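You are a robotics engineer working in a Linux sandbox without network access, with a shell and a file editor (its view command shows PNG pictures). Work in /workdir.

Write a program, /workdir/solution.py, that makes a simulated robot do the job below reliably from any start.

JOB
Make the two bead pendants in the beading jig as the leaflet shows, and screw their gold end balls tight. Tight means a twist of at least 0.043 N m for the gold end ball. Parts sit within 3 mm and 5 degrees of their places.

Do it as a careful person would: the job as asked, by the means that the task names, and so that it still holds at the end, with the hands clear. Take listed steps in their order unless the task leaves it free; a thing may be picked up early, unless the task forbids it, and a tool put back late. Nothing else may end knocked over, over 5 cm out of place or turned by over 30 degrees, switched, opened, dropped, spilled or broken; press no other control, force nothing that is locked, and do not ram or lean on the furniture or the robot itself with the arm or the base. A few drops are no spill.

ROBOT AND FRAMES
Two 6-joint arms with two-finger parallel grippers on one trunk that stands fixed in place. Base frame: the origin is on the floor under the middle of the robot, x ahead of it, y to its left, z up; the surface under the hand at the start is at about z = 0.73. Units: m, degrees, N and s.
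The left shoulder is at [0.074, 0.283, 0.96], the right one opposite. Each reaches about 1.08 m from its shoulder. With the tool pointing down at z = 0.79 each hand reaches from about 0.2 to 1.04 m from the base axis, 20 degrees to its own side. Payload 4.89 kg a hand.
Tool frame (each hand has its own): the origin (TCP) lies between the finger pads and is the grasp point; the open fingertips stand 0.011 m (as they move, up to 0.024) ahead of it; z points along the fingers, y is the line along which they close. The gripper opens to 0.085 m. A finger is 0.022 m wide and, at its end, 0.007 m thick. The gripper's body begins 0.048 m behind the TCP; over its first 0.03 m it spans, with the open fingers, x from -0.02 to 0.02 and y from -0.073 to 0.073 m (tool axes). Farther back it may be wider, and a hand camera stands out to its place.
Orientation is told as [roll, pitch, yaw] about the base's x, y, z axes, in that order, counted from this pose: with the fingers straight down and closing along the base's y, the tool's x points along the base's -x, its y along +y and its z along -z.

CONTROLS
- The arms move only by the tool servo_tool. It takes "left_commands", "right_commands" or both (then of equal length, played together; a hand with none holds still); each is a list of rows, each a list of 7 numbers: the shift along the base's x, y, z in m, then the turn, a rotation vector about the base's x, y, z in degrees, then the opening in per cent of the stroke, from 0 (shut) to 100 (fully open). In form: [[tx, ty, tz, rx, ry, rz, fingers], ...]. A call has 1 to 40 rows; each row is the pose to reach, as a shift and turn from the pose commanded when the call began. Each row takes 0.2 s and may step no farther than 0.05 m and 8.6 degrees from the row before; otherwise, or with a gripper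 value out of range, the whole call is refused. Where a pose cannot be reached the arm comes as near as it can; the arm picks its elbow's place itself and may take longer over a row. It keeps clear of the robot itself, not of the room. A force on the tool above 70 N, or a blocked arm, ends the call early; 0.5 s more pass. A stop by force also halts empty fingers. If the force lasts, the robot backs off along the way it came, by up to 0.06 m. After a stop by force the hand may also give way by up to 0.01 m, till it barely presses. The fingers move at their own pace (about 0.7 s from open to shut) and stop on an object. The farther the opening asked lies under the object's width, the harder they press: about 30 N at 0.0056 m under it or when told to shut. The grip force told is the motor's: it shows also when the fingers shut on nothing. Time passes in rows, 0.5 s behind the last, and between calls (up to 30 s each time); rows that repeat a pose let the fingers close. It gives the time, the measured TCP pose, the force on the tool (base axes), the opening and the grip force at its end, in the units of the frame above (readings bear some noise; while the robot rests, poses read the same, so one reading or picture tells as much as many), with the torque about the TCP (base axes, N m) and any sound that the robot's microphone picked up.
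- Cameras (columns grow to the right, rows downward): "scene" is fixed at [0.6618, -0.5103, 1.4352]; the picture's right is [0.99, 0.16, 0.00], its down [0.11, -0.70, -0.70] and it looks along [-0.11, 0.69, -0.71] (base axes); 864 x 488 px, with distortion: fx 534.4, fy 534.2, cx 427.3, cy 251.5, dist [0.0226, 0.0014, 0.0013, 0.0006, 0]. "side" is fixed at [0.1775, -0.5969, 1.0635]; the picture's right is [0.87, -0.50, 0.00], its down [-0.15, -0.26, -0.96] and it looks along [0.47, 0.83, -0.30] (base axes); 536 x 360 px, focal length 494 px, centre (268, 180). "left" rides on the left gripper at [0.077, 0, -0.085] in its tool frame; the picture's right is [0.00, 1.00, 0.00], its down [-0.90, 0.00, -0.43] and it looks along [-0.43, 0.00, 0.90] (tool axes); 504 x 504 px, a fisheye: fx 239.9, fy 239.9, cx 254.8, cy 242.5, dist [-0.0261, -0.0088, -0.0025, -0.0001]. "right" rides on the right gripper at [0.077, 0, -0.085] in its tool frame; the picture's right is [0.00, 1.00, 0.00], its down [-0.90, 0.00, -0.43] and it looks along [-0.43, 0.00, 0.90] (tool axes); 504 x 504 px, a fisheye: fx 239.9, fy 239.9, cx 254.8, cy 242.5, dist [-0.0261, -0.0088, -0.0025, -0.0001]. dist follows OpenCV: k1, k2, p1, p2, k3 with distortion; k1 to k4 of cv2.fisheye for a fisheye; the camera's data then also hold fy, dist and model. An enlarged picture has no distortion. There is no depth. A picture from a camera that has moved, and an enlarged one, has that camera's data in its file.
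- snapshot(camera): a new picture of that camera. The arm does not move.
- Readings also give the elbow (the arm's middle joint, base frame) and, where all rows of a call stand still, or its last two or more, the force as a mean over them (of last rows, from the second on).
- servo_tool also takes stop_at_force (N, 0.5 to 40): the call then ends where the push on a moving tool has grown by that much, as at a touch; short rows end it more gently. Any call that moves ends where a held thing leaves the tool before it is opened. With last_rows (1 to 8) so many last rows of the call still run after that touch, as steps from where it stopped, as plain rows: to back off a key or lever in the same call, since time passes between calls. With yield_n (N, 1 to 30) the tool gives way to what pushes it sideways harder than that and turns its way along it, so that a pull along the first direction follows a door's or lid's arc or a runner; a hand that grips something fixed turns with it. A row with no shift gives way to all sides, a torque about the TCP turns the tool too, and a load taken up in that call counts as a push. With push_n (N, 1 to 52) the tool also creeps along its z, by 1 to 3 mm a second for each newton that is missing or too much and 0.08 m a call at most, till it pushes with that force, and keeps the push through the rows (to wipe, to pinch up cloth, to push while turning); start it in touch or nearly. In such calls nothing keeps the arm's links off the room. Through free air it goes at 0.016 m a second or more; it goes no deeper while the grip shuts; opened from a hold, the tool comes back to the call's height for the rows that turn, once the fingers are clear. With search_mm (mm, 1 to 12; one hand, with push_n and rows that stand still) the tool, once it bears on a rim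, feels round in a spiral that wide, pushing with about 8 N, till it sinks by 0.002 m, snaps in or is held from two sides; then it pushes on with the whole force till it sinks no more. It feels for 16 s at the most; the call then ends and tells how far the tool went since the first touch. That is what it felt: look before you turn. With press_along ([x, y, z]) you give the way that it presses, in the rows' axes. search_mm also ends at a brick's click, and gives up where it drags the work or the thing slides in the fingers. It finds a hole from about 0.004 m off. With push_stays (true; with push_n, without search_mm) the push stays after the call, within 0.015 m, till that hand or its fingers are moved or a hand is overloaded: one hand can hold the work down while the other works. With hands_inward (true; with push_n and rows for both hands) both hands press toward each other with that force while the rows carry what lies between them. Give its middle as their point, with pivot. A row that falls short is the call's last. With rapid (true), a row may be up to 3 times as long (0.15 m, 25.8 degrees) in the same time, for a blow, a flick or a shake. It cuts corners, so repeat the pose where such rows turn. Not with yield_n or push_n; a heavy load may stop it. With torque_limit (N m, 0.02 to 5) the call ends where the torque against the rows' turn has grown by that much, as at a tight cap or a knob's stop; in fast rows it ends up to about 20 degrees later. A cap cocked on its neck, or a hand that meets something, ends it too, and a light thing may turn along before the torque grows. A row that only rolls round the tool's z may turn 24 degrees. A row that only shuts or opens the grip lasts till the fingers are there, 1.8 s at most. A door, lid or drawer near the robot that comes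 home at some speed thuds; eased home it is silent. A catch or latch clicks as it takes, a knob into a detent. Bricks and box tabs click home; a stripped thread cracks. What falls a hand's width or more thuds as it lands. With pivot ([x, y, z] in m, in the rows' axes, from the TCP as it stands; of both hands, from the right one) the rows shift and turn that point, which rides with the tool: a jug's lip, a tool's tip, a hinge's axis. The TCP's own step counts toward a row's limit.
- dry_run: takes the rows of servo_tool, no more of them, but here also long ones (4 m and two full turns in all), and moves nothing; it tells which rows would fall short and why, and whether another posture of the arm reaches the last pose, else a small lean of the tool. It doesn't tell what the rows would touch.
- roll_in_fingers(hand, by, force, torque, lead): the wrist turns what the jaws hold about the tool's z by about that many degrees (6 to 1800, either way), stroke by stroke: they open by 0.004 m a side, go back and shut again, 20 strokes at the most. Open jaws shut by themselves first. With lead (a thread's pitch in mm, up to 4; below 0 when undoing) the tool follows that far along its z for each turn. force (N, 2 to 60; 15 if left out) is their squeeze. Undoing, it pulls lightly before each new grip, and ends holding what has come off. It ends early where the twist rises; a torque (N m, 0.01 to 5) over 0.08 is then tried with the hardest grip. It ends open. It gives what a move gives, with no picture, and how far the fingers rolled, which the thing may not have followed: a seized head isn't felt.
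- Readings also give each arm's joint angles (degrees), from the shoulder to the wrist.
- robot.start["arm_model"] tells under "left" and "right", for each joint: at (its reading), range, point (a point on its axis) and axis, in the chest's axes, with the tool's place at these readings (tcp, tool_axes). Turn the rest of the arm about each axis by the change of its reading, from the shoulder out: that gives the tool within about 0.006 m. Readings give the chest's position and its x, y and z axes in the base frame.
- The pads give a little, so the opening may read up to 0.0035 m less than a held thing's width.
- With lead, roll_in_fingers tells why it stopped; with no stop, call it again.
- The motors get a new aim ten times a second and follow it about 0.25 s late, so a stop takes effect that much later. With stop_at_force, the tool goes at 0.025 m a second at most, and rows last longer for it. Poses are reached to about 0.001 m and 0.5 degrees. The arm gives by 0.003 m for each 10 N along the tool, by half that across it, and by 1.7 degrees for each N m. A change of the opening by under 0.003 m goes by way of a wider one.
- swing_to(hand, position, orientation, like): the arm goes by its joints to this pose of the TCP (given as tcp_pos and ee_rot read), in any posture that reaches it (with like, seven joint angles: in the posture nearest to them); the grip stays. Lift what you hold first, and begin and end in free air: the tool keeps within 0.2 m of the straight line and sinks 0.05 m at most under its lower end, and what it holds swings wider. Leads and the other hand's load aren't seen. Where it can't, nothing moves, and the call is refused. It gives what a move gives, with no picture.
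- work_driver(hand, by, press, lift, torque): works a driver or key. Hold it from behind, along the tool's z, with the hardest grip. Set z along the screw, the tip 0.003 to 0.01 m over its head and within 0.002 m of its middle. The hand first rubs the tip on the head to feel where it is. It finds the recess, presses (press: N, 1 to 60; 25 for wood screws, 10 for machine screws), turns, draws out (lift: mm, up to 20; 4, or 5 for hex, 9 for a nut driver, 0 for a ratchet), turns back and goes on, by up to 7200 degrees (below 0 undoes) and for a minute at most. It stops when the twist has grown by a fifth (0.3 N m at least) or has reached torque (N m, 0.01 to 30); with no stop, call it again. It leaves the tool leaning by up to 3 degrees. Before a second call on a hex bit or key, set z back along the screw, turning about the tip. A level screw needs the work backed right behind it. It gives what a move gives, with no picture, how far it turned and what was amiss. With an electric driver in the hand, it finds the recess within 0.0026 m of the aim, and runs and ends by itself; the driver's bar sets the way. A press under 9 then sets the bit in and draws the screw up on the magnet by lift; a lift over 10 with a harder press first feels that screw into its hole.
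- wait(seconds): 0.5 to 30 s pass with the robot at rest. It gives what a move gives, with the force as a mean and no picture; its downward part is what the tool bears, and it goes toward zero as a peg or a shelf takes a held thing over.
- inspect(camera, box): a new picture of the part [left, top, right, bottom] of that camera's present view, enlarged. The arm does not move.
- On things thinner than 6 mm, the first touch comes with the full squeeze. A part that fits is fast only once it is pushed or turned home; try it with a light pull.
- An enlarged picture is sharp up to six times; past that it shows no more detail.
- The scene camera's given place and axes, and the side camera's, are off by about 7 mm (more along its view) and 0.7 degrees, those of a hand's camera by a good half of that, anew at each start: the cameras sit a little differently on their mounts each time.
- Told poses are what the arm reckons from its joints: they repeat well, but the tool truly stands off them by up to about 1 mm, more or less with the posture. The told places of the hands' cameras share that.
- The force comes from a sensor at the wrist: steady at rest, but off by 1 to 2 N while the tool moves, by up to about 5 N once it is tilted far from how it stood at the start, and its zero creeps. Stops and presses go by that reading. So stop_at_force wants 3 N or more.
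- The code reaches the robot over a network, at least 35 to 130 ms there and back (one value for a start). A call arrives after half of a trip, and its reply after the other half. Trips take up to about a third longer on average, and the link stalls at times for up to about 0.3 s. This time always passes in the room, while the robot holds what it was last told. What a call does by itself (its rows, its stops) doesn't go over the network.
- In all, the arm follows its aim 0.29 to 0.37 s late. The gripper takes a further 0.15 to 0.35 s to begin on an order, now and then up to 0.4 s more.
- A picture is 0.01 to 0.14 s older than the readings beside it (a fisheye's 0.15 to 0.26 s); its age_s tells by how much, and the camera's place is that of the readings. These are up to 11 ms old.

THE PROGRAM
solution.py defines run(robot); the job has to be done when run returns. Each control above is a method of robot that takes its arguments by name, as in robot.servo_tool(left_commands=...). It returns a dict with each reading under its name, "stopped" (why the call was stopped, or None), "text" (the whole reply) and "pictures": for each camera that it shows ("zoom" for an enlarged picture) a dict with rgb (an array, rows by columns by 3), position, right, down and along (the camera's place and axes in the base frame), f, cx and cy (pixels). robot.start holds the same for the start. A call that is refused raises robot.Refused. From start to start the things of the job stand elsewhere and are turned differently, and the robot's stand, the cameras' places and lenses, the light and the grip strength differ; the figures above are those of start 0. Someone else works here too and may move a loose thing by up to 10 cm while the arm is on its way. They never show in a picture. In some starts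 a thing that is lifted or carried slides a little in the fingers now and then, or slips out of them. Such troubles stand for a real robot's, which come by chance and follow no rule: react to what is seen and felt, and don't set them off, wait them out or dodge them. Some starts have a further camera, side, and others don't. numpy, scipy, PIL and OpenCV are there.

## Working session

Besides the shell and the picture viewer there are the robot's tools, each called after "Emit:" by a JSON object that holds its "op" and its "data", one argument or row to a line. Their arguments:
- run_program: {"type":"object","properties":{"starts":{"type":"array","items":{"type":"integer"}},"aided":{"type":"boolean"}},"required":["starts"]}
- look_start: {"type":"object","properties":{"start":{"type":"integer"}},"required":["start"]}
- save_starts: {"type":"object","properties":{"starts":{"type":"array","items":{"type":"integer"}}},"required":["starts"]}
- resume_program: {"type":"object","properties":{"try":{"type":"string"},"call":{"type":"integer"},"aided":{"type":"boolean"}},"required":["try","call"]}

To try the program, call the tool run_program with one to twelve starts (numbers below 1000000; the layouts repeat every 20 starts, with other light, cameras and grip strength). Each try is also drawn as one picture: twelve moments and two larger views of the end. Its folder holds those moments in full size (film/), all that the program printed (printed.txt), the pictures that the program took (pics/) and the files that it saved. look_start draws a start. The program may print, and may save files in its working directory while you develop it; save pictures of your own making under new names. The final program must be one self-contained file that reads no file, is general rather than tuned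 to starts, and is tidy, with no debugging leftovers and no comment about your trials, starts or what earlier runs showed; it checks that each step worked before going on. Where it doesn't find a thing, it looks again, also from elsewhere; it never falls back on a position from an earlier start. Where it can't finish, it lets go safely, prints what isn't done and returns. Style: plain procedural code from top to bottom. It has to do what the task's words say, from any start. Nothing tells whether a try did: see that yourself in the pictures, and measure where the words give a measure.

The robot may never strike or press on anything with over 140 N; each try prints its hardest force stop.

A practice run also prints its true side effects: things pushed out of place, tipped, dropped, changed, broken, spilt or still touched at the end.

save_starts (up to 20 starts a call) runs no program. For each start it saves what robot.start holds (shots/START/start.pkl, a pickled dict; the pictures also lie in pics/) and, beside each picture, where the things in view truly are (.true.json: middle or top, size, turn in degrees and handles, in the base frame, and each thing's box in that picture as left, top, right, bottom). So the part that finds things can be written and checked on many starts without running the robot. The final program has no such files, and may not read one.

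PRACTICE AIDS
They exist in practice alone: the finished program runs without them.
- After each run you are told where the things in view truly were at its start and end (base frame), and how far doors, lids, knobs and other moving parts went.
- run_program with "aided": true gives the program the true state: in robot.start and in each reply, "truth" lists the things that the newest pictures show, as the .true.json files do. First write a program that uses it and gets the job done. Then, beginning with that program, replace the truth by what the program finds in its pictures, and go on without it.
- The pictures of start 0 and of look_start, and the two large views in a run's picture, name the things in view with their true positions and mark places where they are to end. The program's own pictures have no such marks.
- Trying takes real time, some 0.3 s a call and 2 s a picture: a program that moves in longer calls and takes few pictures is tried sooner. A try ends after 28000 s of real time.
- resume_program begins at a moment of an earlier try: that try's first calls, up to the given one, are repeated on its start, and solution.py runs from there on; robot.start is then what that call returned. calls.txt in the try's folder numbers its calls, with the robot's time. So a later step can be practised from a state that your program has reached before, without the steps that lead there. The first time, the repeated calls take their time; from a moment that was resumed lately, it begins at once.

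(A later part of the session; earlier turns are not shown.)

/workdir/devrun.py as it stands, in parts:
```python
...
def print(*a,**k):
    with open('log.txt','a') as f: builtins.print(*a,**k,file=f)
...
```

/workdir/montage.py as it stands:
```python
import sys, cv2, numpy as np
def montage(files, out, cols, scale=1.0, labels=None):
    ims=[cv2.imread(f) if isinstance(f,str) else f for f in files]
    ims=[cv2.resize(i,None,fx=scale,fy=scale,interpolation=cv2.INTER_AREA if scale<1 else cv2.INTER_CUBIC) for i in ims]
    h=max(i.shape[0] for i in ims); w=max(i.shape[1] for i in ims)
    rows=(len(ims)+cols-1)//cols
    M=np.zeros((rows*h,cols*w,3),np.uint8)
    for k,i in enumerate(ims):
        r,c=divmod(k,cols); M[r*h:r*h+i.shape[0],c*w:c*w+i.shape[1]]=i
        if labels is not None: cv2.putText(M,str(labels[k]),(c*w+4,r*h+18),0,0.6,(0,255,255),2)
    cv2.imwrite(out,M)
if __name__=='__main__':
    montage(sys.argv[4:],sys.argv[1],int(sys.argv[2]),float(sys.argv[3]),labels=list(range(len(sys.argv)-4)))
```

```bash
cd /workdir; mkdir -p src; cat > src/a_head.py <<'E'
"""Make the two bead pendants in the beading jig and screw their gold end balls tight."""
import cv2
import numpy as np
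from scipy.ndimage import gaussian_filter1d, map_coordinates, maximum_filter
from scipy.optimize import least_squares
from scipy.spatial.transform import Rotation

# ---------------------------------------------------------------- the parts (m)

TABLE = 0.73
JIG_TOP = TABLE + 0.030
JIG_SIZE = (0.032, 0.116)        # the white top: across, along
JIG_BASE = (0.062, 0.152)
SLOT = 0.036                     # from the jig's middle to each slot

# ---------------------------------------------------------------- the robot

HANDS = ("left", "right")
FINGERS_DOWN = np.diag([-1.0, 1.0, -1.0])
STROKE = 0.0852
TIP = 0.024                      # the nearly shut fingertips stand this far ahead of the TCP
UP = np.array([0.0, 0.0, 1.0])

reading = {}                     # the newest readings
aim = {}                         # hand -> commanded [position, (roll, pitch, yaw), opening]
lens = {}                        # hand -> the hand camera's data in the tool frame
mount = {}                       # hand -> correction of the camera's told pose (turn, shift)
E
cat > src/b_arm.py <<'E'


# ---------------------------------------------------------------- moving

def note(reply):
    reading.update({k: v for k, v in reply.items() if k.startswith(HANDS)})
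    return reply


def tcp(hand):
    return np.array(reading[hand + "_tcp_pos"], float)


def gap(hand):
    return reading[hand + "_finger_gap"]


def turn_of(angles):
    return Rotation.from_euler("xyz", angles, degrees=True)


def tool_axes(angles):
    return turn_of(angles).as_matrix() @ FINGERS_DOWN


def measured_angles(hand):
    """Roll, pitch and yaw as measured, in the form nearest to the commanded ones."""
    was = aim[hand][1]
    rest = turn_of(was).inv() * turn_of(reading[hand + "_ee_rot"])
    fit = least_squares(lambda a: ((turn_of(was) * rest).inv() * turn_of(a)).as_rotvec(degrees=True), was)
    return fit.x


def play(robot, hand, poses, **options):
    """Run poses (position, angles, opening in m) as one call; tell why it stopped, if it did."""
    place, angles, _ = aim[hand]
    back = turn_of(angles).inv()
    rows = [[*(p - place), *(turn_of(a) * back).as_rotvec(degrees=True), np.clip(100 * g / STROKE, 0, 100)]
            for p, a, g in poses]
    reply = note(robot.servo_tool(**{hand + "_commands": np.array(rows).tolist()}, **options))
    aim[hand] = [np.array(poses[-1][0], float), np.array(poses[-1][1], float), poses[-1][2]]
    if reply["stopped"] or "push_n" in options:
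        near = min([angles] + [a for _, a, _ in poses],
                   key=lambda a: (turn_of(a).inv() * turn_of(reading[hand + "_ee_rot"])).magnitude())
        aim[hand][1] = np.array(near, float)
        aim[hand][:2] = tcp(hand), measured_angles(hand)
    return reply["stopped"]


def move(robot, hand, *places, angles=None, opening=None, step=0.04, turn_step=8.0, rest=0, **options):
    """Go through the places in straight lines; the tool turns on the longest of them."""
    place, was, width = aim[hand]
    places = [np.asarray(p, float) for p in places] or [place]
    angles = was if angles is None else np.asarray(angles, float)
    width = width if opening is None else opening
    legs = list(zip([place] + places[:-1], places))
    turning = int(np.argmax([np.linalg.norm((b - a)[:2]) for a, b in legs]))
    poses = []
    for i, (a, b) in enumerate(legs):
        first, last = (was if i <= turning else angles), (was if i < turning else angles)
        n = int(max(1, np.ceil(np.linalg.norm(b - a) / step), np.ceil(np.linalg.norm(last - first) / turn_step)))
        poses += [(a + (b - a) * k / n, first + (last - first) * k / n, width) for k in range(1, n + 1)]
    poses += poses[-1:] * rest
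    while poses:
        n = min(len(poses), 40)
        while np.abs(poses[n - 1][1] - aim[hand][1]).max() > 330:
            n -= 1
        stopped = play(robot, hand, poses[:n], **options)
        if stopped:
            return stopped
        poses = poses[n:]
    return None
E
cat > src/c_cam.py <<'E'


# ---------------------------------------------------------------- cameras

def axes_of(picture):
    return np.c_[picture["right"], picture["down"], picture["along"]]


def corrected(picture, correction):
    """The picture with its camera's pose put right by a turn and a shift in the camera's axes."""
    axes = axes_of(picture)
    right, down, along = (axes @ Rotation.from_rotvec(correction[:3]).as_matrix()).T
    return dict(picture, position=picture["position"] + axes @ correction[3:6], right=right, down=down, along=along)


def project(picture, points):
    points = np.asarray(points, float)
    x, y, z = np.moveaxis((points - picture["position"]) @ axes_of(picture), -1, 0)
    if picture.get("model") == "fisheye":
        off = np.hypot(x, y) + 1e-12
        t = np.arctan2(off, z)
        bent = t * np.polyval([*picture["dist"][::-1], 1.0], t * t) / off
        return np.stack([picture["cx"] - 0.5 + picture["f"] * bent * x,
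                         picture["cy"] - 0.5 + picture["fy"] * bent * y], -1)
    z = np.maximum(z, 1e-6)
    return np.stack([picture["cx"] + picture["f"] * x / z, picture["cy"] + picture["f"] * y / z], -1)


def on_plane(picture, pixel, height):
    """Where the ray through a pixel of an enlarged picture meets the level plane at that height."""
    ray = axes_of(picture) @ [(pixel[0] - picture["cx"]) / picture["f"], (pixel[1] - picture["cy"]) / picture["f"], 1]
    return picture["position"] + ray * (height - picture["position"][2]) / ray[2]


def hand_camera(hand):
    """The hand camera's data as the tool stands now."""
    axes = tool_axes(reading[hand + "_ee_rot"])
    told = dict(lens[hand], position=tcp(hand) + axes @ lens[hand]["position"],
                **{k: axes @ lens[hand][k] for k in ("right", "down", "along")})
    return corrected(told, mount[hand])


def snapshot(robot, hand):
    return corrected(robot.snapshot(camera=hand)["pictures"][hand], mount[hand])


def enlarge(robot, hand, point, radius):
    """An enlarged picture of what lies within the radius of the point."""
    camera = hand_camera(hand)
    half = max(30, camera["f"] * np.arctan(radius / np.linalg.norm(point - camera["position"])))
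    u, v = np.clip(project(camera, point), half, np.array(camera["rgb"].shape[1::-1]) - half)
    box = [int(round(b)) for b in (u - half, v - half, u + half, v + half)]
    return corrected(robot.inspect(camera=hand, box=box)["pictures"]["zoom"], mount[hand])


def flat(yaw):
    c, s = np.cos(np.radians(yaw)), np.sin(np.radians(yaw))
    return np.array([[c, -s], [s, c]])


def at_height(xy, height):
    xy = np.asarray(xy, float)[..., :2]
    return np.concatenate([xy, np.full(xy.shape[:-1] + (1,), height)], -1)


def grid(corner, size, cell):
    """Level points: rows run along x, columns along y."""
    return np.stack(np.meshgrid(*[c + np.arange(0, s, cell) for c, s in zip(corner, size)], indexing="ij"), -1)


def sample(picture, points):
    """The colours at a grid of points, and which of them the picture shows."""
    uv = project(picture, points).astype(np.float32)
    rows, columns = picture["rgb"].shape[:2]
    seen = (uv[..., 0] > 0) & (uv[..., 0] < columns - 1) & (uv[..., 1] > 0) & (uv[..., 1] < rows - 1)
    if picture.get("model") == "fisheye":
        seen &= np.hypot(uv[..., 0] - picture["cx"], uv[..., 1] - picture["cy"]) < 0.47 * columns
    colours = cv2.remap(picture["rgb"], uv[..., 0], uv[..., 1], cv2.INTER_LINEAR, borderMode=cv2.BORDER_REPLICATE)
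    return colours.astype(np.float32), seen
E
cat > src/d_jig.py <<'E'


# ---------------------------------------------------------------- the jig

def spot_jig(picture):
    """The best match of the jig's white top with its two slots: (score, x, y, yaw)."""
    cell = 0.002
    points = grid((0.25, -0.45), (0.8, 1.1), cell)
    colours, seen = sample(picture, at_height(points, JIG_TOP))
    blue = colours[..., 2]
    best = (0.0, 0.0, 0.0, 0.0)
    for yaw in range(-60, 61, 4):
        u, v = np.abs(np.moveaxis(grid((-0.07, -0.07), (0.141, 0.141), cell) @ flat(yaw), -1, 0))
        outside = np.maximum(u - JIG_SIZE[0] / 2, v - JIG_SIZE[1] / 2)
        slots = (u < 0.0025) & (np.abs(v - SLOT) < 0.007)
        pattern = cv2.GaussianBlur(((outside < 0) & ~slots).astype(np.float32), (0, 0), 0.8)
        near = (outside < 0.009).astype(np.float32)
        pattern = (pattern - pattern[near > 0].mean()) * near
        mean = cv2.filter2D(blue, -1, near / near.sum())
        spread = np.sqrt(np.maximum(cv2.filter2D(blue * blue, -1, near) - near.sum() * mean ** 2, 100 * near.sum()))
        score = cv2.filter2D(blue, -1, pattern) / (spread * np.linalg.norm(pattern)) * seen
        i = np.unravel_index(score.argmax(), score.shape)
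        best = max(best, (float(score[i]), *points[i], float(yaw)))
    return best


def jig_rim(jig):
    """Points on the rim of the jig's top and the outward direction at each."""
    t = np.linspace(-0.42, 0.42, 14)[:, None]
    points, outward = [], []
    for side in np.array([[1, 0], [-1, 0], [0, 1], [0, -1]]):
        points.append((side / 2 + t * side[::-1]) * JIG_SIZE)
        outward.append(side + 0 * t)
    axes = flat(jig[2]).T
    return at_height(np.vstack(points) @ axes + jig[:2], JIG_TOP), at_height(np.vstack(outward) @ axes, 0)


def rim_edges(picture, jig, reach):
    """The steps from white to darker within reach (m) of the jig's rim: pixels and their normals."""
    points, outward = jig_rim(jig)
    uv = project(picture, points)
    along = project(picture, points + 1e-4 * np.cross(outward, UP)) - uv
    along /= np.linalg.norm(along, axis=1, keepdims=True)
    normal = along[:, ::-1] * [1, -1]
    normal *= np.sign(np.sum((project(picture, points + 1e-4 * outward) - uv) * normal, 1, keepdims=True))
    span = reach * picture["f"] / np.linalg.norm(points.mean(0) - picture["position"])
    s = np.arange(-span - 1, span + 1, 0.25)
    white = picture["rgb"][..., 1:].mean(2)
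    line = uv[:, None] + normal[:, None] * s[:, None]
    profile = sum(map_coordinates(white, np.moveaxis(line + k * along[:, None], -1, 0)[::-1], order=1, mode="nearest")
                  for k in (-1, 0, 1))
    fall = -gaussian_filter1d(profile, 4, axis=1, order=1)
    return uv + normal * s[fall.argmax(1), None], normal


def fit_jig(pictures, jig, correction):
    """Fit the jig's pose and the camera's mount to pictures with told camera poses.

    Gives both and the median misfit in pixels."""
    jigs = [np.array(spot_jig(corrected(p, correction))[1:]) for p in pictures]
    x = np.r_[correction, jig]
    for reach in (0.005, 0.003, 0.0012, 0.0008):
        edges = [rim_edges(corrected(p, x[:6]), j, reach) for p, j in zip(pictures, jigs)]

        def misfit(x):
            rim = jig_rim(x[6:])[0]
            return np.concatenate([np.sum((project(corrected(p, x[:6]), rim) - uv) * normal, 1)
                                   for p, (uv, normal) in zip(pictures, edges)] + [x[:3] / 0.012, x[3:6] / 0.012])

        fit = least_squares(misfit, x, loss="soft_l1", f_scale=0.4, x_scale=[1e-3] * 8 + [0.1])
        x, jigs = fit.x, [fit.x[6:]] * len(pictures)
    return x[6:], x[:6], float(np.median(np.abs(fit.fun)))
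E
cat > lib.py <<'E'
import glob,json,pickle,os
for _f in sorted(glob.glob('/workdir/src/[a-y]_*.py')): exec(compile(open(_f).read(),_f,'exec'))
np.set_printoptions(precision=4,suppress=True,linewidth=170)
from montage import montage
def truth(s):
    th={}
    for f in glob.glob(f'/workdir/shots/{s%20}/pics/*.true.json'):
        for t in json.load(open(f))['things']: th[(t['name'],tuple(t['centre']))]=t
    return list(th.values())
E
cat > t.py <<'E'
from lib import *
import time
seen={}
for s in range(20):
    d=pickle.load(open(f'shots/{s}/start.pkl','rb'))
    t0=time.time()
    r=[spot_jig(d['pictures'][h]) for h in HANDS]
    T=truth(s); g=[t for t in T if 'green' in t['name']][0]['centre']
    J=np.array(r[1][1:]); rods=[J[:2]+flat(J[2])@[0,k*SLOT] for k in(-1,1)]
    dm=sorted(min(np.linalg.norm(np.array(t['centre'][:2])-q) for q in rods) for t in T if 'bead' in t['name'][-4:] or 'ball' in t['name'])[:2]
    B=np.array([t['centre'][:2] for t in T if 'bead' in t['name'][-4:] or 'ball' in t['name']]); D=np.linalg.norm(B[:,None]-B,axis=2)+np.eye(len(B))
    print(s,np.array(r[0]),np.array(r[1]),'rel',J[:2]-g[:2],'rod dist',np.array(dm),'pair',D.min().round(3),round(time.time()-t0,1))
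    for t in T:
        if not(t['name'][-4:] in('bead','ball') or t['name'] in('pendant bar',)): seen.setdefault(t['name'],[]).append((s,np.array(t['centre'])-[*g[:2],0]+[.613,-.099,0],t['size'],t['yaw'],t['tilt'],t['foot_top_z']))
        else: seen.setdefault(t['name'],[(t['size'],)])
for k,v in seen.items(): print(k,*v[:(1 if k[:3] in('fin','cop','gui') else 5)],sep='\n    ' if len(v)>1 else ' ')
E
python3 t.py
```

```text
0 [ 0.7647  0.912  -0.42   44.    ] [0.9423 0.634  0.086  0.    ] rel [0.021 0.185] rod dist [0.0851 0.0914] pair 0.048 2.6
1 [ 0.734  0.912 -0.42  44.   ] [0.9429 0.638  0.102  0.    ] rel [0.025 0.201] rod dist [0.0484 0.0813] pair 0.044 2.0
2 [ 0.7021  0.766  -0.274   0.    ] [0.9   0.742 0.096 0.   ] rel [0.029 0.195] rod dist [0.064  0.0793] pair 0.057 2.0
3 [ 0.7902  0.634   0.098  -4.    ] [0.8702 0.64   0.094  0.    ] rel [0.027 0.193] rod dist [0.0738 0.0765] pair 0.061 1.5
4 [0.9361 0.636  0.096  0.    ] [0.8967 0.64   0.096  0.    ] rel [0.027 0.195] rod dist [0.073  0.0785] pair 0.053 2.0
5 [0.932 0.628 0.206 0.   ] [0.9677 0.638  0.198  0.    ] rel [0.025 0.197] rod dist [0.0829 0.1022] pair 0.046 2.6
6 [ 0.7276  0.902  -0.42   44.    ] [0.9444 0.642  0.098  0.    ] rel [0.029 0.197] rod dist [0.0852 0.1047] pair 0.044 2.4
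7 [ 0.7415  0.634   0.09   -4.    ] [ 0.8385  0.638   0.09   -4.    ] rel [0.025 0.189] rod dist [0.0609 0.0749] pair 0.046 1.5
8 [0.905 0.64  0.096 0.   ] [0.9135 0.642  0.1    0.    ] rel [0.029 0.199] rod dist [0.0824 0.0835] pair 0.049 2.5
9 [0.941 0.636 0.09  0.   ] [0.9188 0.638  0.094  0.    ] rel [0.025 0.193] rod dist [0.0675 0.0805] pair 0.04 2.7
10 [0.8389 0.636  0.098  0.    ] [0.9548 0.634  0.094  0.    ] rel [0.021 0.193] rod dist [0.07   0.0752] pair 0.042 2.1
11 [ 0.759  0.902 -0.42  44.   ] [0.9566 0.632  0.094  0.    ] rel [0.019 0.193] rod dist [0.0968 0.1077] pair 0.047 2.8
12 [0.8122 0.634  0.092  0.    ] [0.9208 0.64   0.098  0.    ] rel [0.027 0.197] rod dist [0.0686 0.0945] pair 0.038 2.6
13 [0.8648 0.634  0.094  0.    ] [0.9549 0.64   0.096  0.    ] rel [0.027 0.195] rod dist [0.0743 0.1149] pair 0.042 3.0
14 [0.8939 0.744  0.086  0.    ] [0.9232 0.742  0.096  0.    ] rel [0.029 0.195] rod dist [0.0977 0.107 ] pair 0.055 2.1
15 [ 0.7137  0.578  -0.2     0.    ] [0.9654 0.734  0.094  0.    ] rel [0.021 0.193] rod dist [0.0796 0.0979] pair 0.045 2.7
16 [ 0.713  0.908 -0.422 44.   ] [0.9438 0.636  0.094  0.    ] rel [0.023 0.193] rod dist [0.0761 0.1002] pair 0.046 2.2
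17 [0.9299 0.642  0.194  0.    ] [0.9452 0.638  0.196  0.    ] rel [0.025 0.195] rod dist [0.0808 0.0992] pair 0.052 2.1
18 [0.8327 0.74   0.106  4.    ] [0.88  0.736 0.1   0.   ] rel [0.023 0.199] rod dist [0.0559 0.0984] pair 0.053 2.5
19 [ 0.7699  0.73    0.098  -4.    ] [ 0.8364  0.956  -0.348  56.    ] rel [ 0.243 -0.249] rod dist [0.2147 0.3033] pair 0.044 2.4
pendant bar ([0.016, 0.016, 0.09],)
silver spacer bead ([0.014, 0.014, 0.01],)
teal barrel bead ([0.016, 0.016, 0.014],)
cream round bead ([0.021, 0.021, 0.018],)
black drum bead ([0.015, 0.015, 0.013],)
orange round bead ([0.019, 0.019, 0.016],)
red melon bead ([0.023, 0.023, 0.019],)
blue barrel bead ([0.018, 0.018, 0.018],)
gold end ball ([0.014, 0.014, 0.014],)
green round bead ([0.019, 0.019, 0.016],)
findings block
    (0, array([0.577, 0.27 , 0.741]), [0.096, 0.044, 0.023], -68.0, 0, [0.73, 0.753])
purple barrel bead ([0.016, 0.016, 0.014],)
pendant leaflet
    (1, array([0.859, 0.064, 0.863]), [0.42, 0.193, 0.265], -95.0, 0, [0.73, 0.995])
    (13, array([0.849, 0.068, 0.863]), [0.42, 0.193, 0.265], -94.0, 0, [0.73, 0.995])
guide plate
    (1, array([ 0.668, -0.283,  0.751]), [0.156, 0.056, 0.011], -90.0, 0, [0.746, 0.757])
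bead pattern card
    (4, array([0.791, 0.482, 0.856]), [0.17, 0.164, 0.253], -86.0, 0, [0.73, 0.983])
    (5, array([0.727, 0.469, 0.856]), [0.17, 0.164, 0.253], -87.0, 0, [0.73, 0.983])
    (8, array([0.816, 0.467, 0.856]), [0.17, 0.164, 0.253], -103.0, 0, [0.73, 0.983])
    (10, array([0.792, 0.43 , 0.856]), [0.17, 0.164, 0.253], -96.0, 0, [0.73, 0.983])
copper sheet
    (4, array([ 0.568, -0.283,  0.747]), [0.118, 0.058, 0.001], -90.0, 0, [0.746, 0.747])
plate rest
    (9, array([ 0.618, -0.283,  0.738]), [0.08, 0.17, 0.016], -90.0, 0, [0.73, 0.746])
    (14, array([ 0.618, -0.283,  0.738]), [0.08, 0.17, 0.016], -90.0, 0, [0.73, 0.746])
```

```bash
cd /workdir; python3 - <<'E'
s=open('src/d_jig.py').read()
s=s.replace("""    blue = colours[..., 2]
""","""    ahead = (at_height(points, JIG_TOP) - picture["position"]) @ axes_of(picture)
    seen &= ahead[..., 1] < 0.3 * ahead[..., 2]          # the gripper fills the picture below that
    seen = cv2.erode(seen.astype(np.uint8), np.ones((13, 51), np.uint8))
    blue = colours[..., 2]
""")
open('src/d_jig.py','w').write(s)
E
cat > devwrap.py <<'E'


# ---- development only
import pickle as _pk, builtins as _bi, traceback as _tb, time as _time
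np.set_printoptions(precision=4, suppress=True, linewidth=200)
_LOG = []
_T = [0.0]
def print(*a, **k):
    with open('log.txt', 'a') as f: _bi.print('[%d %.0f]' % (len(_LOG), _T[0]), *a, **k, file=f)
def dbg(tag, **k):
    _LOG[-1].setdefault('dbg', []).append((tag, k))
class _Wrap:
    def __init__(s, r): s._r = r; s.start = r.start; s.Refused = r.Refused
    def __getattr__(s, name):
        def call(**kw):
            r = getattr(s._r, name)(**kw)
            _T[0] = r.get('time_s', _T[0])
            if r.get('truth') is not None: s.truth = r['truth']
            _LOG.append(dict(name=name, kw=kw, reading=dict(reading), mount={h: m.copy() for h, m in mount.items()},
                             reply={k: v for k, v in r.items() if k != 'pictures'},
                             cams={c: {k: v for k, v in p.items() if k != 'rgb'} for c, p in r.get('pictures', {}).items()}))
            odd = [x for x in r.get('text', '').split('\n') if x and not x.startswith(('left', 'right', 'chest', 'time_s')) and name in ('servo_tool', 'wait')]
            if odd:
                h = 'left' if 'left_commands' in kw else 'right'
                print('   *', h, r.get(h + '_tcp_pos'), r.get(h + '_finger_gap'), r.get(h + '_contact_force'), ' | '.join(x[:110] for x in odd))
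            return r
        return call
_run = run
def run(robot):
    try: _run(_Wrap(robot))
    except Exception: print(_tb.format_exc()); _bi.print(_tb.format_exc()[-600:])
    finally: _pk.dump(_LOG, open('calls.pkl', 'wb'))
E
cat > exp.py <<'E'

def run(robot):
    note(robot.start)
    for hand in HANDS:
        aim[hand] = [tcp(hand), np.array(reading[hand + "_ee_rot"], float), gap(hand)]
        picture, axes = robot.start["pictures"][hand], tool_axes(reading[hand + "_ee_rot"])
        lens[hand] = dict(picture, position=(picture["position"] - tcp(hand)) @ axes, **{k: picture[k] @ axes for k in ("right", "down", "along")})
        mount[hand] = np.zeros(6)
    T = robot.start['truth']
    move(robot,'left',[0.45,0.38,1.0],angles=[0,0,0])
    move(robot,'right',[0.65,0.0,0.98],angles=[0,0,0],rest=1)
    s=spot_jig(snapshot(robot,'right')); print(s); J=np.array(s[1:])
    park={'left':[J[0]-0.2,J[1]+0.28,1.0],'right':[J[0]-0.2,J[1]-0.42,1.0]}
    for hand in ('right','left'):
        views=[]
        for dx,dy,z,yaw in [(0.03,0.0,0.96,0),(0.0,-0.02,0.86,-70),(-0.01,0.0,0.85,0),(0.0,0.02,0.86,70)]:
            move(robot,hand,[J[0]+dx,J[1]+dy,z+0.01],angles=[0,0,yaw],rest=2)
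            views.append(enlarge(robot,hand,at_height(J,JIG_TOP),0.08)); dbg('cal')
        jig,mount[hand],e=fit_jig(views,J,np.zeros(6)); print(hand,jig,np.degrees(mount[hand][:3]),mount[hand][3:]*1000,e)
        move(robot,hand,at_height(jig,0.87),at_height(jig,0.792),angles=[0,0,0],opening=0)
        move(robot,hand,at_height(jig,0.776),step=0.002,stop_at_force=3); print('touch',tcp(hand),reading[hand+'_contact_force'])
        move(robot,hand,at_height(jig,0.9),opening=STROKE)
        side=1 if hand=='left' else -1
        for dx,dy,z in [(0.06,0.13,0.96),(-0.07,0.2,0.98)]:
            move(robot,hand,[J[0]+dx,J[1]+side*dy,z],rest=2)
            c=snapshot(robot,hand); dbg('survey')
            enlarge(robot,hand,at_height(c['position']+[0.04,0,0],TABLE),0.26); dbg('surveyzoom')
        for t in T:
            if t['name'][-4:] in('bead','ball') and (t['centre'][1]>J[1]-0.05)==(hand=='left') and t['name'][:3] not in('pur','gre'):
                p=np.array(t['centre'])
                move(robot,hand,at_height(tcp(hand),max(0.87,tcp(hand)[2])),at_height(p,0.87),at_height(p,0.805),opening=0.036,rest=2)
                enlarge(robot,hand,p,0.03); dbg('hover',t=t)
        if hand=='left':
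            p=np.mean([t['centre'] for t in T if t['name']=='pendant bar'],0)
            move(robot,hand,at_height(tcp(hand),0.88),at_height(p,0.88),opening=0.036,rest=2)
            enlarge(robot,hand,at_height(p,0.755),0.07); dbg('block',t=[t for t in T if t['name']=='pendant bar'])
        move(robot,hand,at_height(tcp(hand),0.9),park[hand],opening=STROKE)
E
cat > build.sh <<'E'
#!/bin/bash
# dev build: library + given main + logging wrapper
cd /workdir; cat src/[a-y]_*.py ${1:-src/z_run.py} devwrap.py > solution.py; python3 -m py_compile solution.py; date
E
chmod +x build.sh; ./build.sh exp.py
```

```text
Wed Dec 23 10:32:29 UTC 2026
```

Emit:
{"op": "run_program", "data": {
  "starts": [7,19,3,5,14,13],
  "aided": true
}}

```text
start 7: the program ran to its end; ended at 101 s after 63 calls; force stops 0; side effects: none; picture: runs/010_start7/film.png
truly, at the start (base frame, m): pendant bar middle [0.609, 0.322, 0.783], turned -53.0 degrees; silver spacer bead middle [0.53, 0.037, 0.735], turned 94.0 degrees; teal barrel bead middle [0.558, 0.216, 0.737], turned 93.0 degrees; cream round bead middle [0.581, -0.038, 0.739], turned -165.0 degrees; teal barrel bead middle [0.524, 0.12, 0.737], turned 84.0 degrees; silver spacer bead middle [0.427, 0.021, 0.735], turned -119.0 degrees; pendant bar middle [0.638, 0.283, 0.783], turned -53.0 degrees; black drum bead middle [0.451, -0.11, 0.736], turned -62.0 degrees; orange round bead middle [0.627, 0.216, 0.738], turned -156.0 degrees; red melon bead middle [0.715, 0.026, 0.739], turned -160.0 degrees; blue barrel bead middle [0.742, -0.175, 0.739], turned 21.0 degrees; gold end ball middle [0.577, 0.037, 0.737], turned -77.0 degrees; gold end ball middle [0.568, 0.107, 0.737], turned -14.0 degrees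; findings block middle [0.624, 0.302, 0.741], turned -53.0 degrees; green round bead middle [0.613, -0.099, 0.738], turned -90.0 degrees; purple barrel bead middle [0.543, 0.168, 0.737], turned -90.0 degrees
truly, at the end (base frame, m): pendant bar middle [0.609, 0.322, 0.783], turned -53.0 degrees; silver spacer bead middle [0.53, 0.037, 0.735], turned 94.0 degrees; teal barrel bead middle [0.558, 0.216, 0.737], turned 93.0 degrees; cream round bead middle [0.581, -0.038, 0.739], turned -165.0 degrees; teal barrel bead middle [0.524, 0.12, 0.737], turned 84.0 degrees; silver spacer bead middle [0.427, 0.021, 0.735], turned -119.0 degrees; pendant bar middle [0.638, 0.283, 0.783], turned -53.0 degrees; black drum bead middle [0.451, -0.11, 0.736], turned -62.0 degrees; orange round bead middle [0.627, 0.216, 0.738], turned -156.0 degrees; red melon bead middle [0.715, 0.026, 0.739], turned -160.0 degrees; blue barrel bead middle [0.742, -0.175, 0.739], turned 21.0 degrees; gold end ball middle [0.577, 0.037, 0.737], turned -77.0 degrees; gold end ball middle [0.568, 0.107, 0.737], turned -14.0 degrees; copper sheet middle [0.568, -0.283, 0.747], turned -90.0 degrees; brass thumb nut middle [0.543, -0.463, 0.738], turned -90.0 degrees; plate rest middle [0.618, -0.283, 0.738], turned -90.0 degrees

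start 19: the program ran to its end; ended at 105 s after 63 calls; force stops 0; side effects: none; picture: runs/010_start19/film.png
truly, at the start (base frame, m): pendant bar middle [0.739, 0.272, 0.783], turned -92.0 degrees; silver spacer bead middle [0.538, -0.131, 0.735], turned -69.0 degrees; teal barrel bead middle [0.805, 0.289, 0.737], turned 43.0 degrees; cream round bead middle [0.813, 0.194, 0.739], turned 171.0 degrees; teal barrel bead middle [0.566, 0.182, 0.737], turned -129.0 degrees; silver spacer bead middle [0.51, -0.094, 0.735], turned 54.0 degrees; pendant bar middle [0.738, 0.224, 0.783], turned -92.0 degrees; black drum bead middle [0.837, -0.038, 0.736], turned 157.0 degrees; orange round bead middle [0.623, 0.09, 0.738], turned 162.0 degrees; red melon bead middle [0.621, 0.33, 0.739], turned 110.0 degrees; blue barrel bead middle [0.817, -0.143, 0.739], turned -121.0 degrees; gold end ball middle [0.673, 0.248, 0.737], turned 76.0 degrees; gold end ball middle [0.585, 0.068, 0.737], turned -18.0 degrees; findings block middle [0.739, 0.248, 0.741], turned -92.0 degrees; purple barrel bead middle [0.643, 0.168, 0.737], turned -90.0 degrees; green round bead middle [0.713, -0.099, 0.738], turned -90.0 degrees
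truly, at the end (base frame, m): pendant bar middle [0.739, 0.272, 0.783], turned -92.0 degrees; silver spacer bead middle [0.538, -0.131, 0.735], turned -69.0 degrees; teal barrel bead middle [0.805, 0.289, 0.737], turned 43.0 degrees; cream round bead middle [0.813, 0.194, 0.739], turned 171.0 degrees; teal barrel bead middle [0.566, 0.182, 0.737], turned -129.0 degrees; silver spacer bead middle [0.51, -0.094, 0.735], turned 54.0 degrees; pendant bar middle [0.738, 0.224, 0.783], turned -92.0 degrees; black drum bead middle [0.837, -0.038, 0.736], turned 157.0 degrees; orange round bead middle [0.623, 0.09, 0.738], turned 162.0 degrees; red melon bead middle [0.621, 0.33, 0.739], turned 110.0 degrees; blue barrel bead middle [0.817, -0.143, 0.739], turned -121.0 degrees; gold end ball middle [0.673, 0.248, 0.737], turned 76.0 degrees; gold end ball middle [0.585, 0.068, 0.737], turned -18.0 degrees; copper sheet middle [0.668, -0.283, 0.747], turned -90.0 degrees; brass thumb nut middle [0.643, -0.463, 0.738], turned -90.0 degrees; plate rest middle [0.718, -0.283, 0.738], turned -90.0 degrees

start 3: the program ran to its end; ended at 102 s after 63 calls; force stops 0; side effects: none; picture: runs/010_start3/film.png
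truly, at the start (base frame, m): pendant bar middle [0.558, 0.267, 0.783], turned -55.0 degrees; silver spacer bead middle [0.572, 0.093, 0.735], turned -90.0 degrees; teal barrel bead middle [0.737, 0.329, 0.737], turned -88.0 degrees; cream round bead middle [0.726, 0.188, 0.739], turned 136.0 degrees; teal barrel bead middle [0.58, 0.015, 0.737], turned -141.0 degrees; silver spacer bead middle [0.531, -0.046, 0.735], turned -142.0 degrees; pendant bar middle [0.585, 0.228, 0.783], turned -55.0 degrees; black drum bead middle [0.547, -0.105, 0.736], turned -28.0 degrees; orange round bead middle [0.481, 0.239, 0.738], turned -25.0 degrees; red melon bead middle [0.719, 0.113, 0.739], turned -22.0 degrees; blue barrel bead middle [0.439, -0.067, 0.739], turned 159.0 degrees; gold end ball middle [0.511, 0.045, 0.737], turned 112.0 degrees; gold end ball middle [0.691, -0.011, 0.737], turned -127.0 degrees; findings block middle [0.571, 0.247, 0.741], turned -55.0 degrees; green round bead middle [0.613, -0.099, 0.738], turned -90.0 degrees; purple barrel bead middle [0.543, 0.168, 0.737], turned -90.0 degrees
truly, at the end (base frame, m): pendant bar middle [0.558, 0.267, 0.783], turned -55.0 degrees; silver spacer bead middle [0.572, 0.093, 0.735], turned -90.0 degrees; teal barrel bead middle [0.737, 0.329, 0.737], turned -88.0 degrees; cream round bead middle [0.726, 0.188, 0.739], turned 136.0 degrees; teal barrel bead middle [0.58, 0.015, 0.737], turned -141.0 degrees; silver spacer bead middle [0.531, -0.046, 0.735], turned -142.0 degrees; pendant bar middle [0.585, 0.228, 0.783], turned -55.0 degrees; black drum bead middle [0.547, -0.105, 0.736], turned -28.0 degrees; orange round bead middle [0.481, 0.239, 0.738], turned -25.0 degrees; red melon bead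 middle [0.719, 0.113, 0.739], turned -22.0 degrees; blue barrel bead middle [0.439, -0.067, 0.739], turned 159.0 degrees; gold end ball middle [0.511, 0.045, 0.737], turned 112.0 degrees; gold end ball middle [0.691, -0.011, 0.737], turned -127.0 degrees; copper sheet middle [0.568, -0.283, 0.747], turned -90.0 degrees; brass thumb nut middle [0.543, -0.463, 0.738], turned -90.0 degrees; findings block middle [0.571, 0.247, 0.741], turned -55.0 degrees

start 5: the program ran to its end; ended at 106 s after 63 calls; force stops 0; side effects: none; picture: runs/010_start5/film.png
truly, at the start (base frame, m): pendant bar middle [0.573, 0.404, 0.783], turned -98.0 degrees; silver spacer bead middle [0.68, 0.045, 0.735], turned 80.0 degrees; teal barrel bead middle [0.687, 0.417, 0.737], turned -41.0 degrees; cream round bead middle [0.736, 0.191, 0.739], turned -19.0 degrees; teal barrel bead middle [0.463, 0.417, 0.737], turned -141.0 degrees; silver spacer bead middle [0.757, -0.038, 0.735], turned -1.0 degrees; pendant bar middle [0.566, 0.356, 0.783], turned -98.0 degrees; black drum bead middle [0.656, -0.038, 0.736], turned -60.0 degrees; orange round bead middle [0.5, 0.139, 0.738], turned -41.0 degrees; red melon bead middle [0.462, 0.301, 0.739], turned 19.0 degrees; blue barrel bead middle [0.722, 0.063, 0.739], turned -23.0 degrees; gold end ball middle [0.559, 0.137, 0.737], turned -156.0 degrees; gold end ball middle [0.462, 0.168, 0.737], turned -101.0 degrees; bead pattern card middle [0.727, 0.569, 0.856], turned -87.0 degrees; findings block middle [0.569, 0.38, 0.741], turned -98.0 degrees; green round bead middle [0.613, 0.001, 0.738], turned -90.0 degrees
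truly, at the end (base frame, m): pendant bar middle [0.573, 0.404, 0.783], turned -98.0 degrees; silver spacer bead middle [0.68, 0.045, 0.735], turned 80.0 degrees; teal barrel bead middle [0.687, 0.417, 0.737], turned -41.0 degrees; cream round bead middle [0.736, 0.191, 0.739], turned -19.0 degrees; teal barrel bead middle [0.463, 0.417, 0.737], turned -141.0 degrees; silver spacer bead middle [0.757, -0.038, 0.735], turned -1.0 degrees; pendant bar middle [0.566, 0.356, 0.783], turned -98.0 degrees; black drum bead middle [0.656, -0.038, 0.736], turned -60.0 degrees; orange round bead middle [0.5, 0.139, 0.738], turned -41.0 degrees; red melon bead middle [0.462, 0.301, 0.739], turned 19.0 degrees; blue barrel bead middle [0.722, 0.063, 0.739], turned -23.0 degrees; gold end ball middle [0.559, 0.137, 0.737], turned -156.0 degrees; gold end ball middle [0.462, 0.168, 0.737], turned -101.0 degrees; copper sheet middle [0.568, -0.183, 0.747], turned -90.0 degrees; findings block middle [0.569, 0.38, 0.741], turned -98.0 degrees; brass thumb nut middle [0.543, -0.363, 0.738], turned -90.0 degrees

start 14: the program ran to its end; ended at 102 s after 63 calls; force stops 0; side effects: none; picture: runs/010_start14/film.png
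truly, at the start (base frame, m): pendant bar middle [0.81, 0.28, 0.783], turned -104.0 degrees; silver spacer bead middle [0.843, -0.03, 0.735], turned 88.0 degrees; teal barrel bead middle [0.778, 0.427, 0.737], turned -170.0 degrees; cream round bead middle [0.658, -0.057, 0.739], turned 83.0 degrees; teal barrel bead middle [0.634, 0.12, 0.737], turned -19.0 degrees; silver spacer bead middle [0.799, -0.082, 0.735], turned 142.0 degrees; pendant bar middle [0.799, 0.233, 0.783], turned -104.0 degrees; black drum bead middle [0.833, -0.193, 0.736], turned -87.0 degrees; orange round bead middle [0.671, 0.275, 0.738], turned -83.0 degrees; red melon bead middle [0.593, 0.333, 0.739], turned 122.0 degrees; blue barrel bead middle [0.837, 0.083, 0.739], turned 130.0 degrees; gold end ball middle [0.662, 0.203, 0.737], turned -36.0 degrees; gold end ball middle [0.684, -0.146, 0.737], turned 37.0 degrees; green round bead middle [0.713, -0.099, 0.738], turned -90.0 degrees; copper sheet middle [0.668, -0.283, 0.747], turned -90.0 degrees; plate rest middle [0.718, -0.283, 0.738], turned -90.0 degrees
truly, at the end (base frame, m): pendant bar middle [0.81, 0.28, 0.783], turned -104.0 degrees; silver spacer bead middle [0.843, -0.03, 0.735], turned 88.0 degrees; teal barrel bead middle [0.778, 0.427, 0.737], turned -170.0 degrees; cream round bead middle [0.658, -0.057, 0.739], turned 83.0 degrees; teal barrel bead middle [0.634, 0.12, 0.737], turned -19.0 degrees; silver spacer bead middle [0.799, -0.082, 0.735], turned 142.0 degrees; pendant bar middle [0.799, 0.233, 0.783], turned -104.0 degrees; black drum bead middle [0.833, -0.193, 0.736], turned -87.0 degrees; orange round bead middle [0.671, 0.275, 0.738], turned -83.0 degrees; red melon bead middle [0.593,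 0.333, 0.739], turned 122.0 degrees; blue barrel bead middle [0.837, 0.083, 0.739], turned 130.0 degrees; gold end ball middle [0.662, 0.203, 0.737], turned -36.0 degrees; gold end ball middle [0.684, -0.146, 0.737], turned 37.0 degrees; copper sheet middle [0.668, -0.283, 0.747], turned -90.0 degrees; brass thumb nut middle [0.643, -0.463, 0.738], turned -90.0 degrees; plate rest middle [0.718, -0.283, 0.738], turned -90.0 degrees

start 13: the program ran to its end; ended at 103 s after 63 calls; force stops 0; side effects: none; picture: runs/010_start13/film.png
truly, at the start (base frame, m): pendant bar middle [0.628, 0.287, 0.783], turned -65.0 degrees; silver spacer bead middle [0.461, 0.051, 0.735], turned -32.0 degrees; teal barrel bead middle [0.513, 0.116, 0.737], turned 4.0 degrees; cream round bead middle [0.416, -0.129, 0.739], turned 179.0 degrees; teal barrel bead middle [0.533, 0.365, 0.737], turned -113.0 degrees; silver spacer bead middle [0.58, -0.038, 0.735], turned 107.0 degrees; pendant bar middle [0.649, 0.244, 0.783], turned -65.0 degrees; black drum bead middle [0.566, 0.053, 0.736], turned -73.0 degrees; orange round bead middle [0.483, 0.17, 0.738], turned 117.0 degrees; red melon bead middle [0.374, 0.199, 0.739], turned 63.0 degrees; blue barrel bead middle [0.507, 0.053, 0.739], turned 80.0 degrees; gold end ball middle [0.554, 0.283, 0.737], turned -15.0 degrees; gold end ball middle [0.479, 0.091, 0.737], turned 143.0 degrees; green round bead middle [0.613, -0.099, 0.738], turned -90.0 degrees; pendant leaflet middle [0.849, 0.068, 0.863], turned -94.0 degrees; guide plate middle [0.668, -0.283, 0.751], turned -90.0 degrees
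truly, at the end (base frame, m): pendant bar middle [0.628, 0.287, 0.783], turned -65.0 degrees; silver spacer bead middle [0.461, 0.051, 0.735], turned -32.0 degrees; teal barrel bead middle [0.513, 0.116, 0.737], turned 4.0 degrees; cream round bead middle [0.416, -0.129, 0.739], turned 179.0 degrees; teal barrel bead middle [0.533, 0.365, 0.737], turned -113.0 degrees; silver spacer bead middle [0.58, -0.038, 0.735], turned 107.0 degrees; pendant bar middle [0.649, 0.244, 0.783], turned -65.0 degrees; black drum bead middle [0.566, 0.053, 0.736], turned -73.0 degrees; orange round bead middle [0.483, 0.17, 0.738], turned 117.0 degrees; red melon bead middle [0.374, 0.199, 0.739], turned 63.0 degrees; blue barrel bead middle [0.507, 0.053, 0.739], turned 80.0 degrees; gold end ball middle [0.554, 0.283, 0.737], turned -15.0 degrees; gold end ball middle [0.479, 0.091, 0.737], turned 143.0 degrees; copper sheet middle [0.568, -0.283, 0.747], turned -90.0 degrees; brass thumb nut middle [0.543, -0.463, 0.738], turned -90.0 degrees; plate rest middle [0.618, -0.283, 0.738], turned -90.0 degrees
```

```bash
cd /workdir; for d in runs/01[0-5]*; do echo $d; cut -c1-170 $d/log.txt | grep -v "force on the tool changed"; tail -1 $d/calls.txt; done; ls -l --time-style=full-iso runs/*/film.png | tail -6 | cut -c30-
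```

```text
runs/010_start13
[3 3] (0.9572064280509949, np.float64(0.64), np.float64(0.09600000000000003), 0.0)
[11 15] right [ 0.6378  0.0955 -0.3327] [-0.2617 -0.2954  0.1126] [-0.5488 -3.2854 -1.0783] 0.15585535735364617
[13 25] touch [0.638  0.0954 0.7838] [-0.5, -0.2, 0.5]
[33 53] left [0.6391 0.0964 0.3272] [ 0.1407 -0.1358 -0.5291] [1.6223 4.0385 6.557 ] 0.26693340356055983
[35 63] touch [0.6388 0.0965 0.7837] [0.0, -0.2, 1.0]
63 102.8 s servo_tool
runs/010_start14
[3 4] (0.9348070025444031, np.float64(0.742), np.float64(0.09600000000000003), 0.0)
[11 16] right [0.7379 0.0957 0.1768] [-0.0591 -0.0602 -0.6178] [-2.5341 -4.4274 -5.6211] 0.17321029608304214
[13 26] touch [0.7383 0.0954 0.7839] [0.0, -0.3, 1.2]
[39 62] left [0.7386 0.0964 0.5377] [ 0.2315  0.8307 -0.1401] [-2.1937 -1.044   5.497 ] 0.18968440303576284
[41 72] touch [0.7388 0.0962 0.7832] [-0.5, -0.1, 1.4]
63 102.1 s servo_tool
runs/010_start19
[1 2]    * left [0.45, 0.38, 0.9998] 0.0851 [0.0, -0.4, -0.5] head pan, tilt: [3.0, 49.4]
[2 4]    * right [0.6502, -0.0003, 0.9792] 0.0851 [-0.1, -0.1, 0.4] head pan, tilt: [3.0, 49.4]
[3 4] (0.8113877773284912, np.float64(0.74), np.float64(0.09800000000000003), 4.0)
[4 7]    * right [0.7698, 0.0978, 0.9695] 0.0851 [-0.3, 0.1, -0.1] head pan, tilt: [3.0, 49.4]
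[6 10]    * right [0.7404, 0.0779, 0.8698] 0.0851 [-0.3, 0.1, 0.2] head pan, tilt: [3.0, 49.4]
[8 13]    * right [0.7301, 0.0979, 0.8605] 0.0851 [-0.5, -0.5, -0.1] head pan, tilt: [3.0, 49.4]
[10 16]    * right [0.74, 0.1179, 0.8701] 0.0851 [-0.2, -0.2, -0.4] head pan, tilt: [3.0, 49.4]
[11 16] right [0.737  0.0966 0.2963] [-0.1825  0.1778  0.0845] [-0.4781 -3.9485  5.7813] 0.2650782407771104
[12 25]    * right [0.7374, 0.0969, 0.7922] 0.0 [0.0, -0.4, 0.4] head pan, tilt: [3.0, 49.4]
[13 27] touch [0.7373 0.0968 0.7833] [-0.4, -0.4, 0.3]
[14 28]    * right [0.7367, 0.0967, 0.8999] 0.0851 [-0.1, -0.3, -0.3] head pan, tilt: [3.0, 49.4]
[15 30]    * right [0.7996, -0.0324, 0.9599] 0.0851 [-0.3, -0.7, 0.2] head pan, tilt: [3.0, 49.4]
[18 32]    * right [0.6694, -0.1022, 0.9798] 0.0851 [0.4, -0.5, 0.4] head pan, tilt: [3.0, 49.4]
[21 36]    * right [0.5381, -0.1315, 0.8052] 0.0356 [-0.1, -0.3, 0.5] head pan, tilt: [3.0, 49.4]
[23 38]    * right [0.5097, -0.0942, 0.8052] 0.0356 [-0.4, -0.5, -0.1] head pan, tilt: [3.0, 49.4]
[25 42]    * right [0.8371, -0.0385, 0.8052] 0.0356 [-0.4, -0.4, 0.3] head pan, tilt: [3.0, 49.4]
[27 45]    * right [0.817, -0.1437, 0.8049] 0.0356 [-0.4, -0.1, -0.1] head pan, tilt: [3.0, 49.4]
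[29 48]    * right [0.5398, -0.3222, 1.0002] 0.0848 [0.2, -0.4, -0.4] head pan, tilt: [3.0, 49.4]
[30 52]    * left [0.7697, 0.0977, 0.9698] 0.0851 [-0.5, -0.3, -0.8] head pan, tilt: [3.0, 49.4]
[32 55]    * left [0.74, 0.0774, 0.8699] 0.0851 [-0.4, -0.4, -0.7] head pan, tilt: [3.0, 49.4]
[34 58]    * left [0.73, 0.0974, 0.8602] 0.0851 [-0.1, -0.4, -0.5] head pan, tilt: [3.0, 49.4]
[36 61]    * left [0.7405, 0.1177, 0.8704] 0.0851 [0.3, -0.5, -0.5] head pan, tilt: [3.0, 49.4]
[37 61] left [ 0.7387  0.0955 -0.0428] [-0.5036  0.1997 -0.1882] [-1.8232  2.1114 -3.2732] 0.29147596932607156
[38 69]    * left [0.7393, 0.0948, 0.7923] 0.0 [-0.1, -0.5, 0.6] head pan, tilt: [3.0, 49.4]
[39 71] touch [0.7385 0.095  0.7848] [-0.3, 0.0, 0.6]
[40 73]    * left [0.739, 0.0961, 0.9003] 0.0848 [-0.4, -0.4, -0.2] head pan, tilt: [3.0, 49.4]
[41 75]    * left [0.8005, 0.2285, 0.9599] 0.0848 [-0.2, -0.2, -0.3] head pan, tilt: [3.0, 49.4]
[44 77]    * left [0.6702, 0.2983, 0.9799] 0.0848 [0.2, -0.3, -0.8] head pan, tilt: [3.0, 49.4]
[47 81]    * left [0.8052, 0.2894, 0.8048] 0.0363 [0.5, -0.5, -0.5] head pan, tilt: [3.0, 49.4]
[49 84]    * left [0.8135, 0.1941, 0.8052] 0.0363 [-0.1, -0.4, -0.2] head pan, tilt: [3.0, 49.4]
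[51 87]    * left [0.5662, 0.1823, 0.8047] 0.0363 [-0.2, -0.1, 0.2] head pan, tilt: [3.0, 49.4]
[53 90]    * left [0.6234, 0.0901, 0.8047] 0.0363 [0.3, -0.2, 0.3] head pan, tilt: [3.0, 49.4]
[55 93]    * left [0.6212, 0.3301, 0.805] 0.0363 [0.5, -0.5, -0.7] head pan, tilt: [3.0, 49.4]
[57 96]    * left [0.6737, 0.2486, 0.8052] 0.0363 [0.2, -0.9, -0.4] head pan, tilt: [3.0, 49.4]
[59 99]    * left [0.5852, 0.0684, 0.8049] 0.0363 [0.0, 0.0, 0.3] head pan, tilt: [3.0, 49.4]
[61 102]    * left [0.7387, 0.2485, 0.8799] 0.0363 [-0.6, -0.4, -0.1] head pan, tilt: [3.0, 49.4]
[63 104]    * left [0.5405, 0.3782, 0.9995] 0.0851 [-0.2, -0.2, -0.2] head pan, tilt: [3.0, 49.4]
63 104.5 s servo_tool
runs/010_start3
[3 3] (0.8548519015312195, np.float64(0.64), np.float64(0.09200000000000003), 0.0)
[11 15] right [ 0.6378  0.0953 -0.6177] [-0.2336 -0.3451  0.5275] [ 4.2014 -4.5848  9.4741] 0.4002176521409814
[13 26] touch [0.6378 0.0954 0.7839] [-0.2, 0.1, 1.3]
[39 62] left [ 0.639   0.0968 -0.3132] [-0.1271 -0.3997 -0.0231] [0.3156 1.2879 3.0138] 0.24351638951842156
[41 72] touch [0.6393 0.0967 0.7838] [-0.2, -1.0, 0.6]
63 102.3 s servo_tool
runs/010_start5
[3 4] (0.9443771243095398, np.float64(0.638), np.float64(0.198), 0.0)
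[11 17] right [0.6378 0.1965 0.2411] [ 0.0638  0.4559 -0.5623] [-3.7337  0.7845  2.3001] 0.15114831586286837
[13 27] touch [0.638  0.1962 0.7836] [-0.3, -0.2, 0.9]
[41 68] left [0.6393 0.1969 0.5314] [-0.5245  0.2634 -0.8578] [-3.6098  3.3379 -2.9929] 0.1333381347681772
[43 78] touch [0.6392 0.1972 0.7839] [-0.2, -0.1, 1.0]
63 105.9 s servo_tool
runs/010_start7
[3 3] (0.9085246324539185, np.float64(0.64), np.float64(0.09200000000000003), 0.0)
[11 15] right [0.6374 0.0966 0.0303] [-0.1108  0.6101 -0.593 ] [-0.8418 -1.785  -1.5689] 0.35606066215392995
[13 25] touch [0.637  0.0963 0.7846] [-0.5, -0.3, 0.5]
[43 69] left [0.6377 0.0961 0.3244] [ 0.2095  0.151  -0.5225] [0.6995 0.7216 9.211 ] 0.27581039025736903
[45 79] touch [0.6379 0.0967 0.7834] [0.2, -0.3, 0.4]
63 101.2 s servo_tool
183 1970-01-01 00:00:00.000000000 +0000 runs/010_start13/film.png
553 1970-01-01 00:00:00.000000000 +0000 runs/010_start14/film.png
035 1970-01-01 00:00:00.000000000 +0000 runs/010_start19/film.png
335 1970-01-01 00:00:00.000000000 +0000 runs/010_start3/film.png
273 1970-01-01 00:00:00.000000000 +0000 runs/010_start5/film.png
093 1970-01-01 00:00:00.000000000 +0000 runs/010_start7/film.png
```

```bash
cd /workdir; sed -i "s/not x.startswith(('left', 'right', 'chest', 'time_s'))/not x.startswith(('left', 'right', 'chest', 'time_s', 'head'))/" devwrap.py; cat >> lib.py <<'E'
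def calls(run):
    return pickle.load(open(f'/workdir/runs/{run}/calls.pkl','rb'))
def pic(run,L,i,fix=True):
    c=L[i]; name=list(c['cams'])[0]
    p=dict(c['cams'][name],rgb=cv2.imread(f'/workdir/runs/{run}/pics/{i+1:03d}_{name}.png')[...,::-1].copy())
    h=c['kw']['camera']
    return corrected(p,c['mount'][h]) if fix and h in HANDS else p
def tagged(pattern,tag):
    for d in sorted(glob.glob('/workdir/runs/'+pattern)):
        run=os.path.basename(d)
        if not os.path.exists(d+'/calls.pkl'): continue
        L=calls(run)
        for i,c in enumerate(L):
            for t,k in c.get('dbg',[]):
                if t==tag: yield run,i,pic(run,L,i),k,c
def bgr(p): return p['rgb'][...,::-1].copy()
E
python3 -c "
from lib import *
a=list(tagged('010_start7','survey'))+list(tagged('010_start7','surveyzoom'))+list(tagged('010_start19','surveyzoom'))
montage([bgr(x[2]) for x in a],'tmp/a.png',4,0.95)
a=list(tagged('010_*','hover'))
a.sort(key=lambda x:x[3]['t']['name'])
montage([bgr(x[2])[102:402,102:402] for x in a],'tmp/b.png',12,0.53)
print(a[0][2]['f'])
"
```

```text
[ WARN:0@0.715] global loadsave.cpp:275 findDecoder imread_('/workdir/runs/010_start7/pics/016_right.png'): can't open/read file: check file path/integrity
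Traceback (most recent call last):
  File "<string>", line 3, in <module>
    a=list(tagged('010_start7','survey'))+list(tagged('010_start7','surveyzoom'))+list(tagged('010_start19','surveyzoom'))
      ~~~~^^^^^^^^^^^^^^^^^^^^^^^^^^^^^^^
  File "/workdir/lib.py", line 24, in tagged
    if t==tag: yield run,i,pic(run,L,i),k,c
                           ~~~^^^^^^^^^
  File "/workdir/lib.py", line 14, in pic
    p=dict(c['cams'][name],rgb=cv2.imread(f'/workdir/runs/{run}/pics/{i+1:03d}_{name}.png')[...,::-1].copy())
                               ~~~~~~~~~~~~~~~~~~~~~~~~~~~~~~~~~~~~~~~~~~~~~~~~~~~~~~~~~~~~^^^^^^^^^^
TypeError: 'NoneType' object is not subscriptable
```

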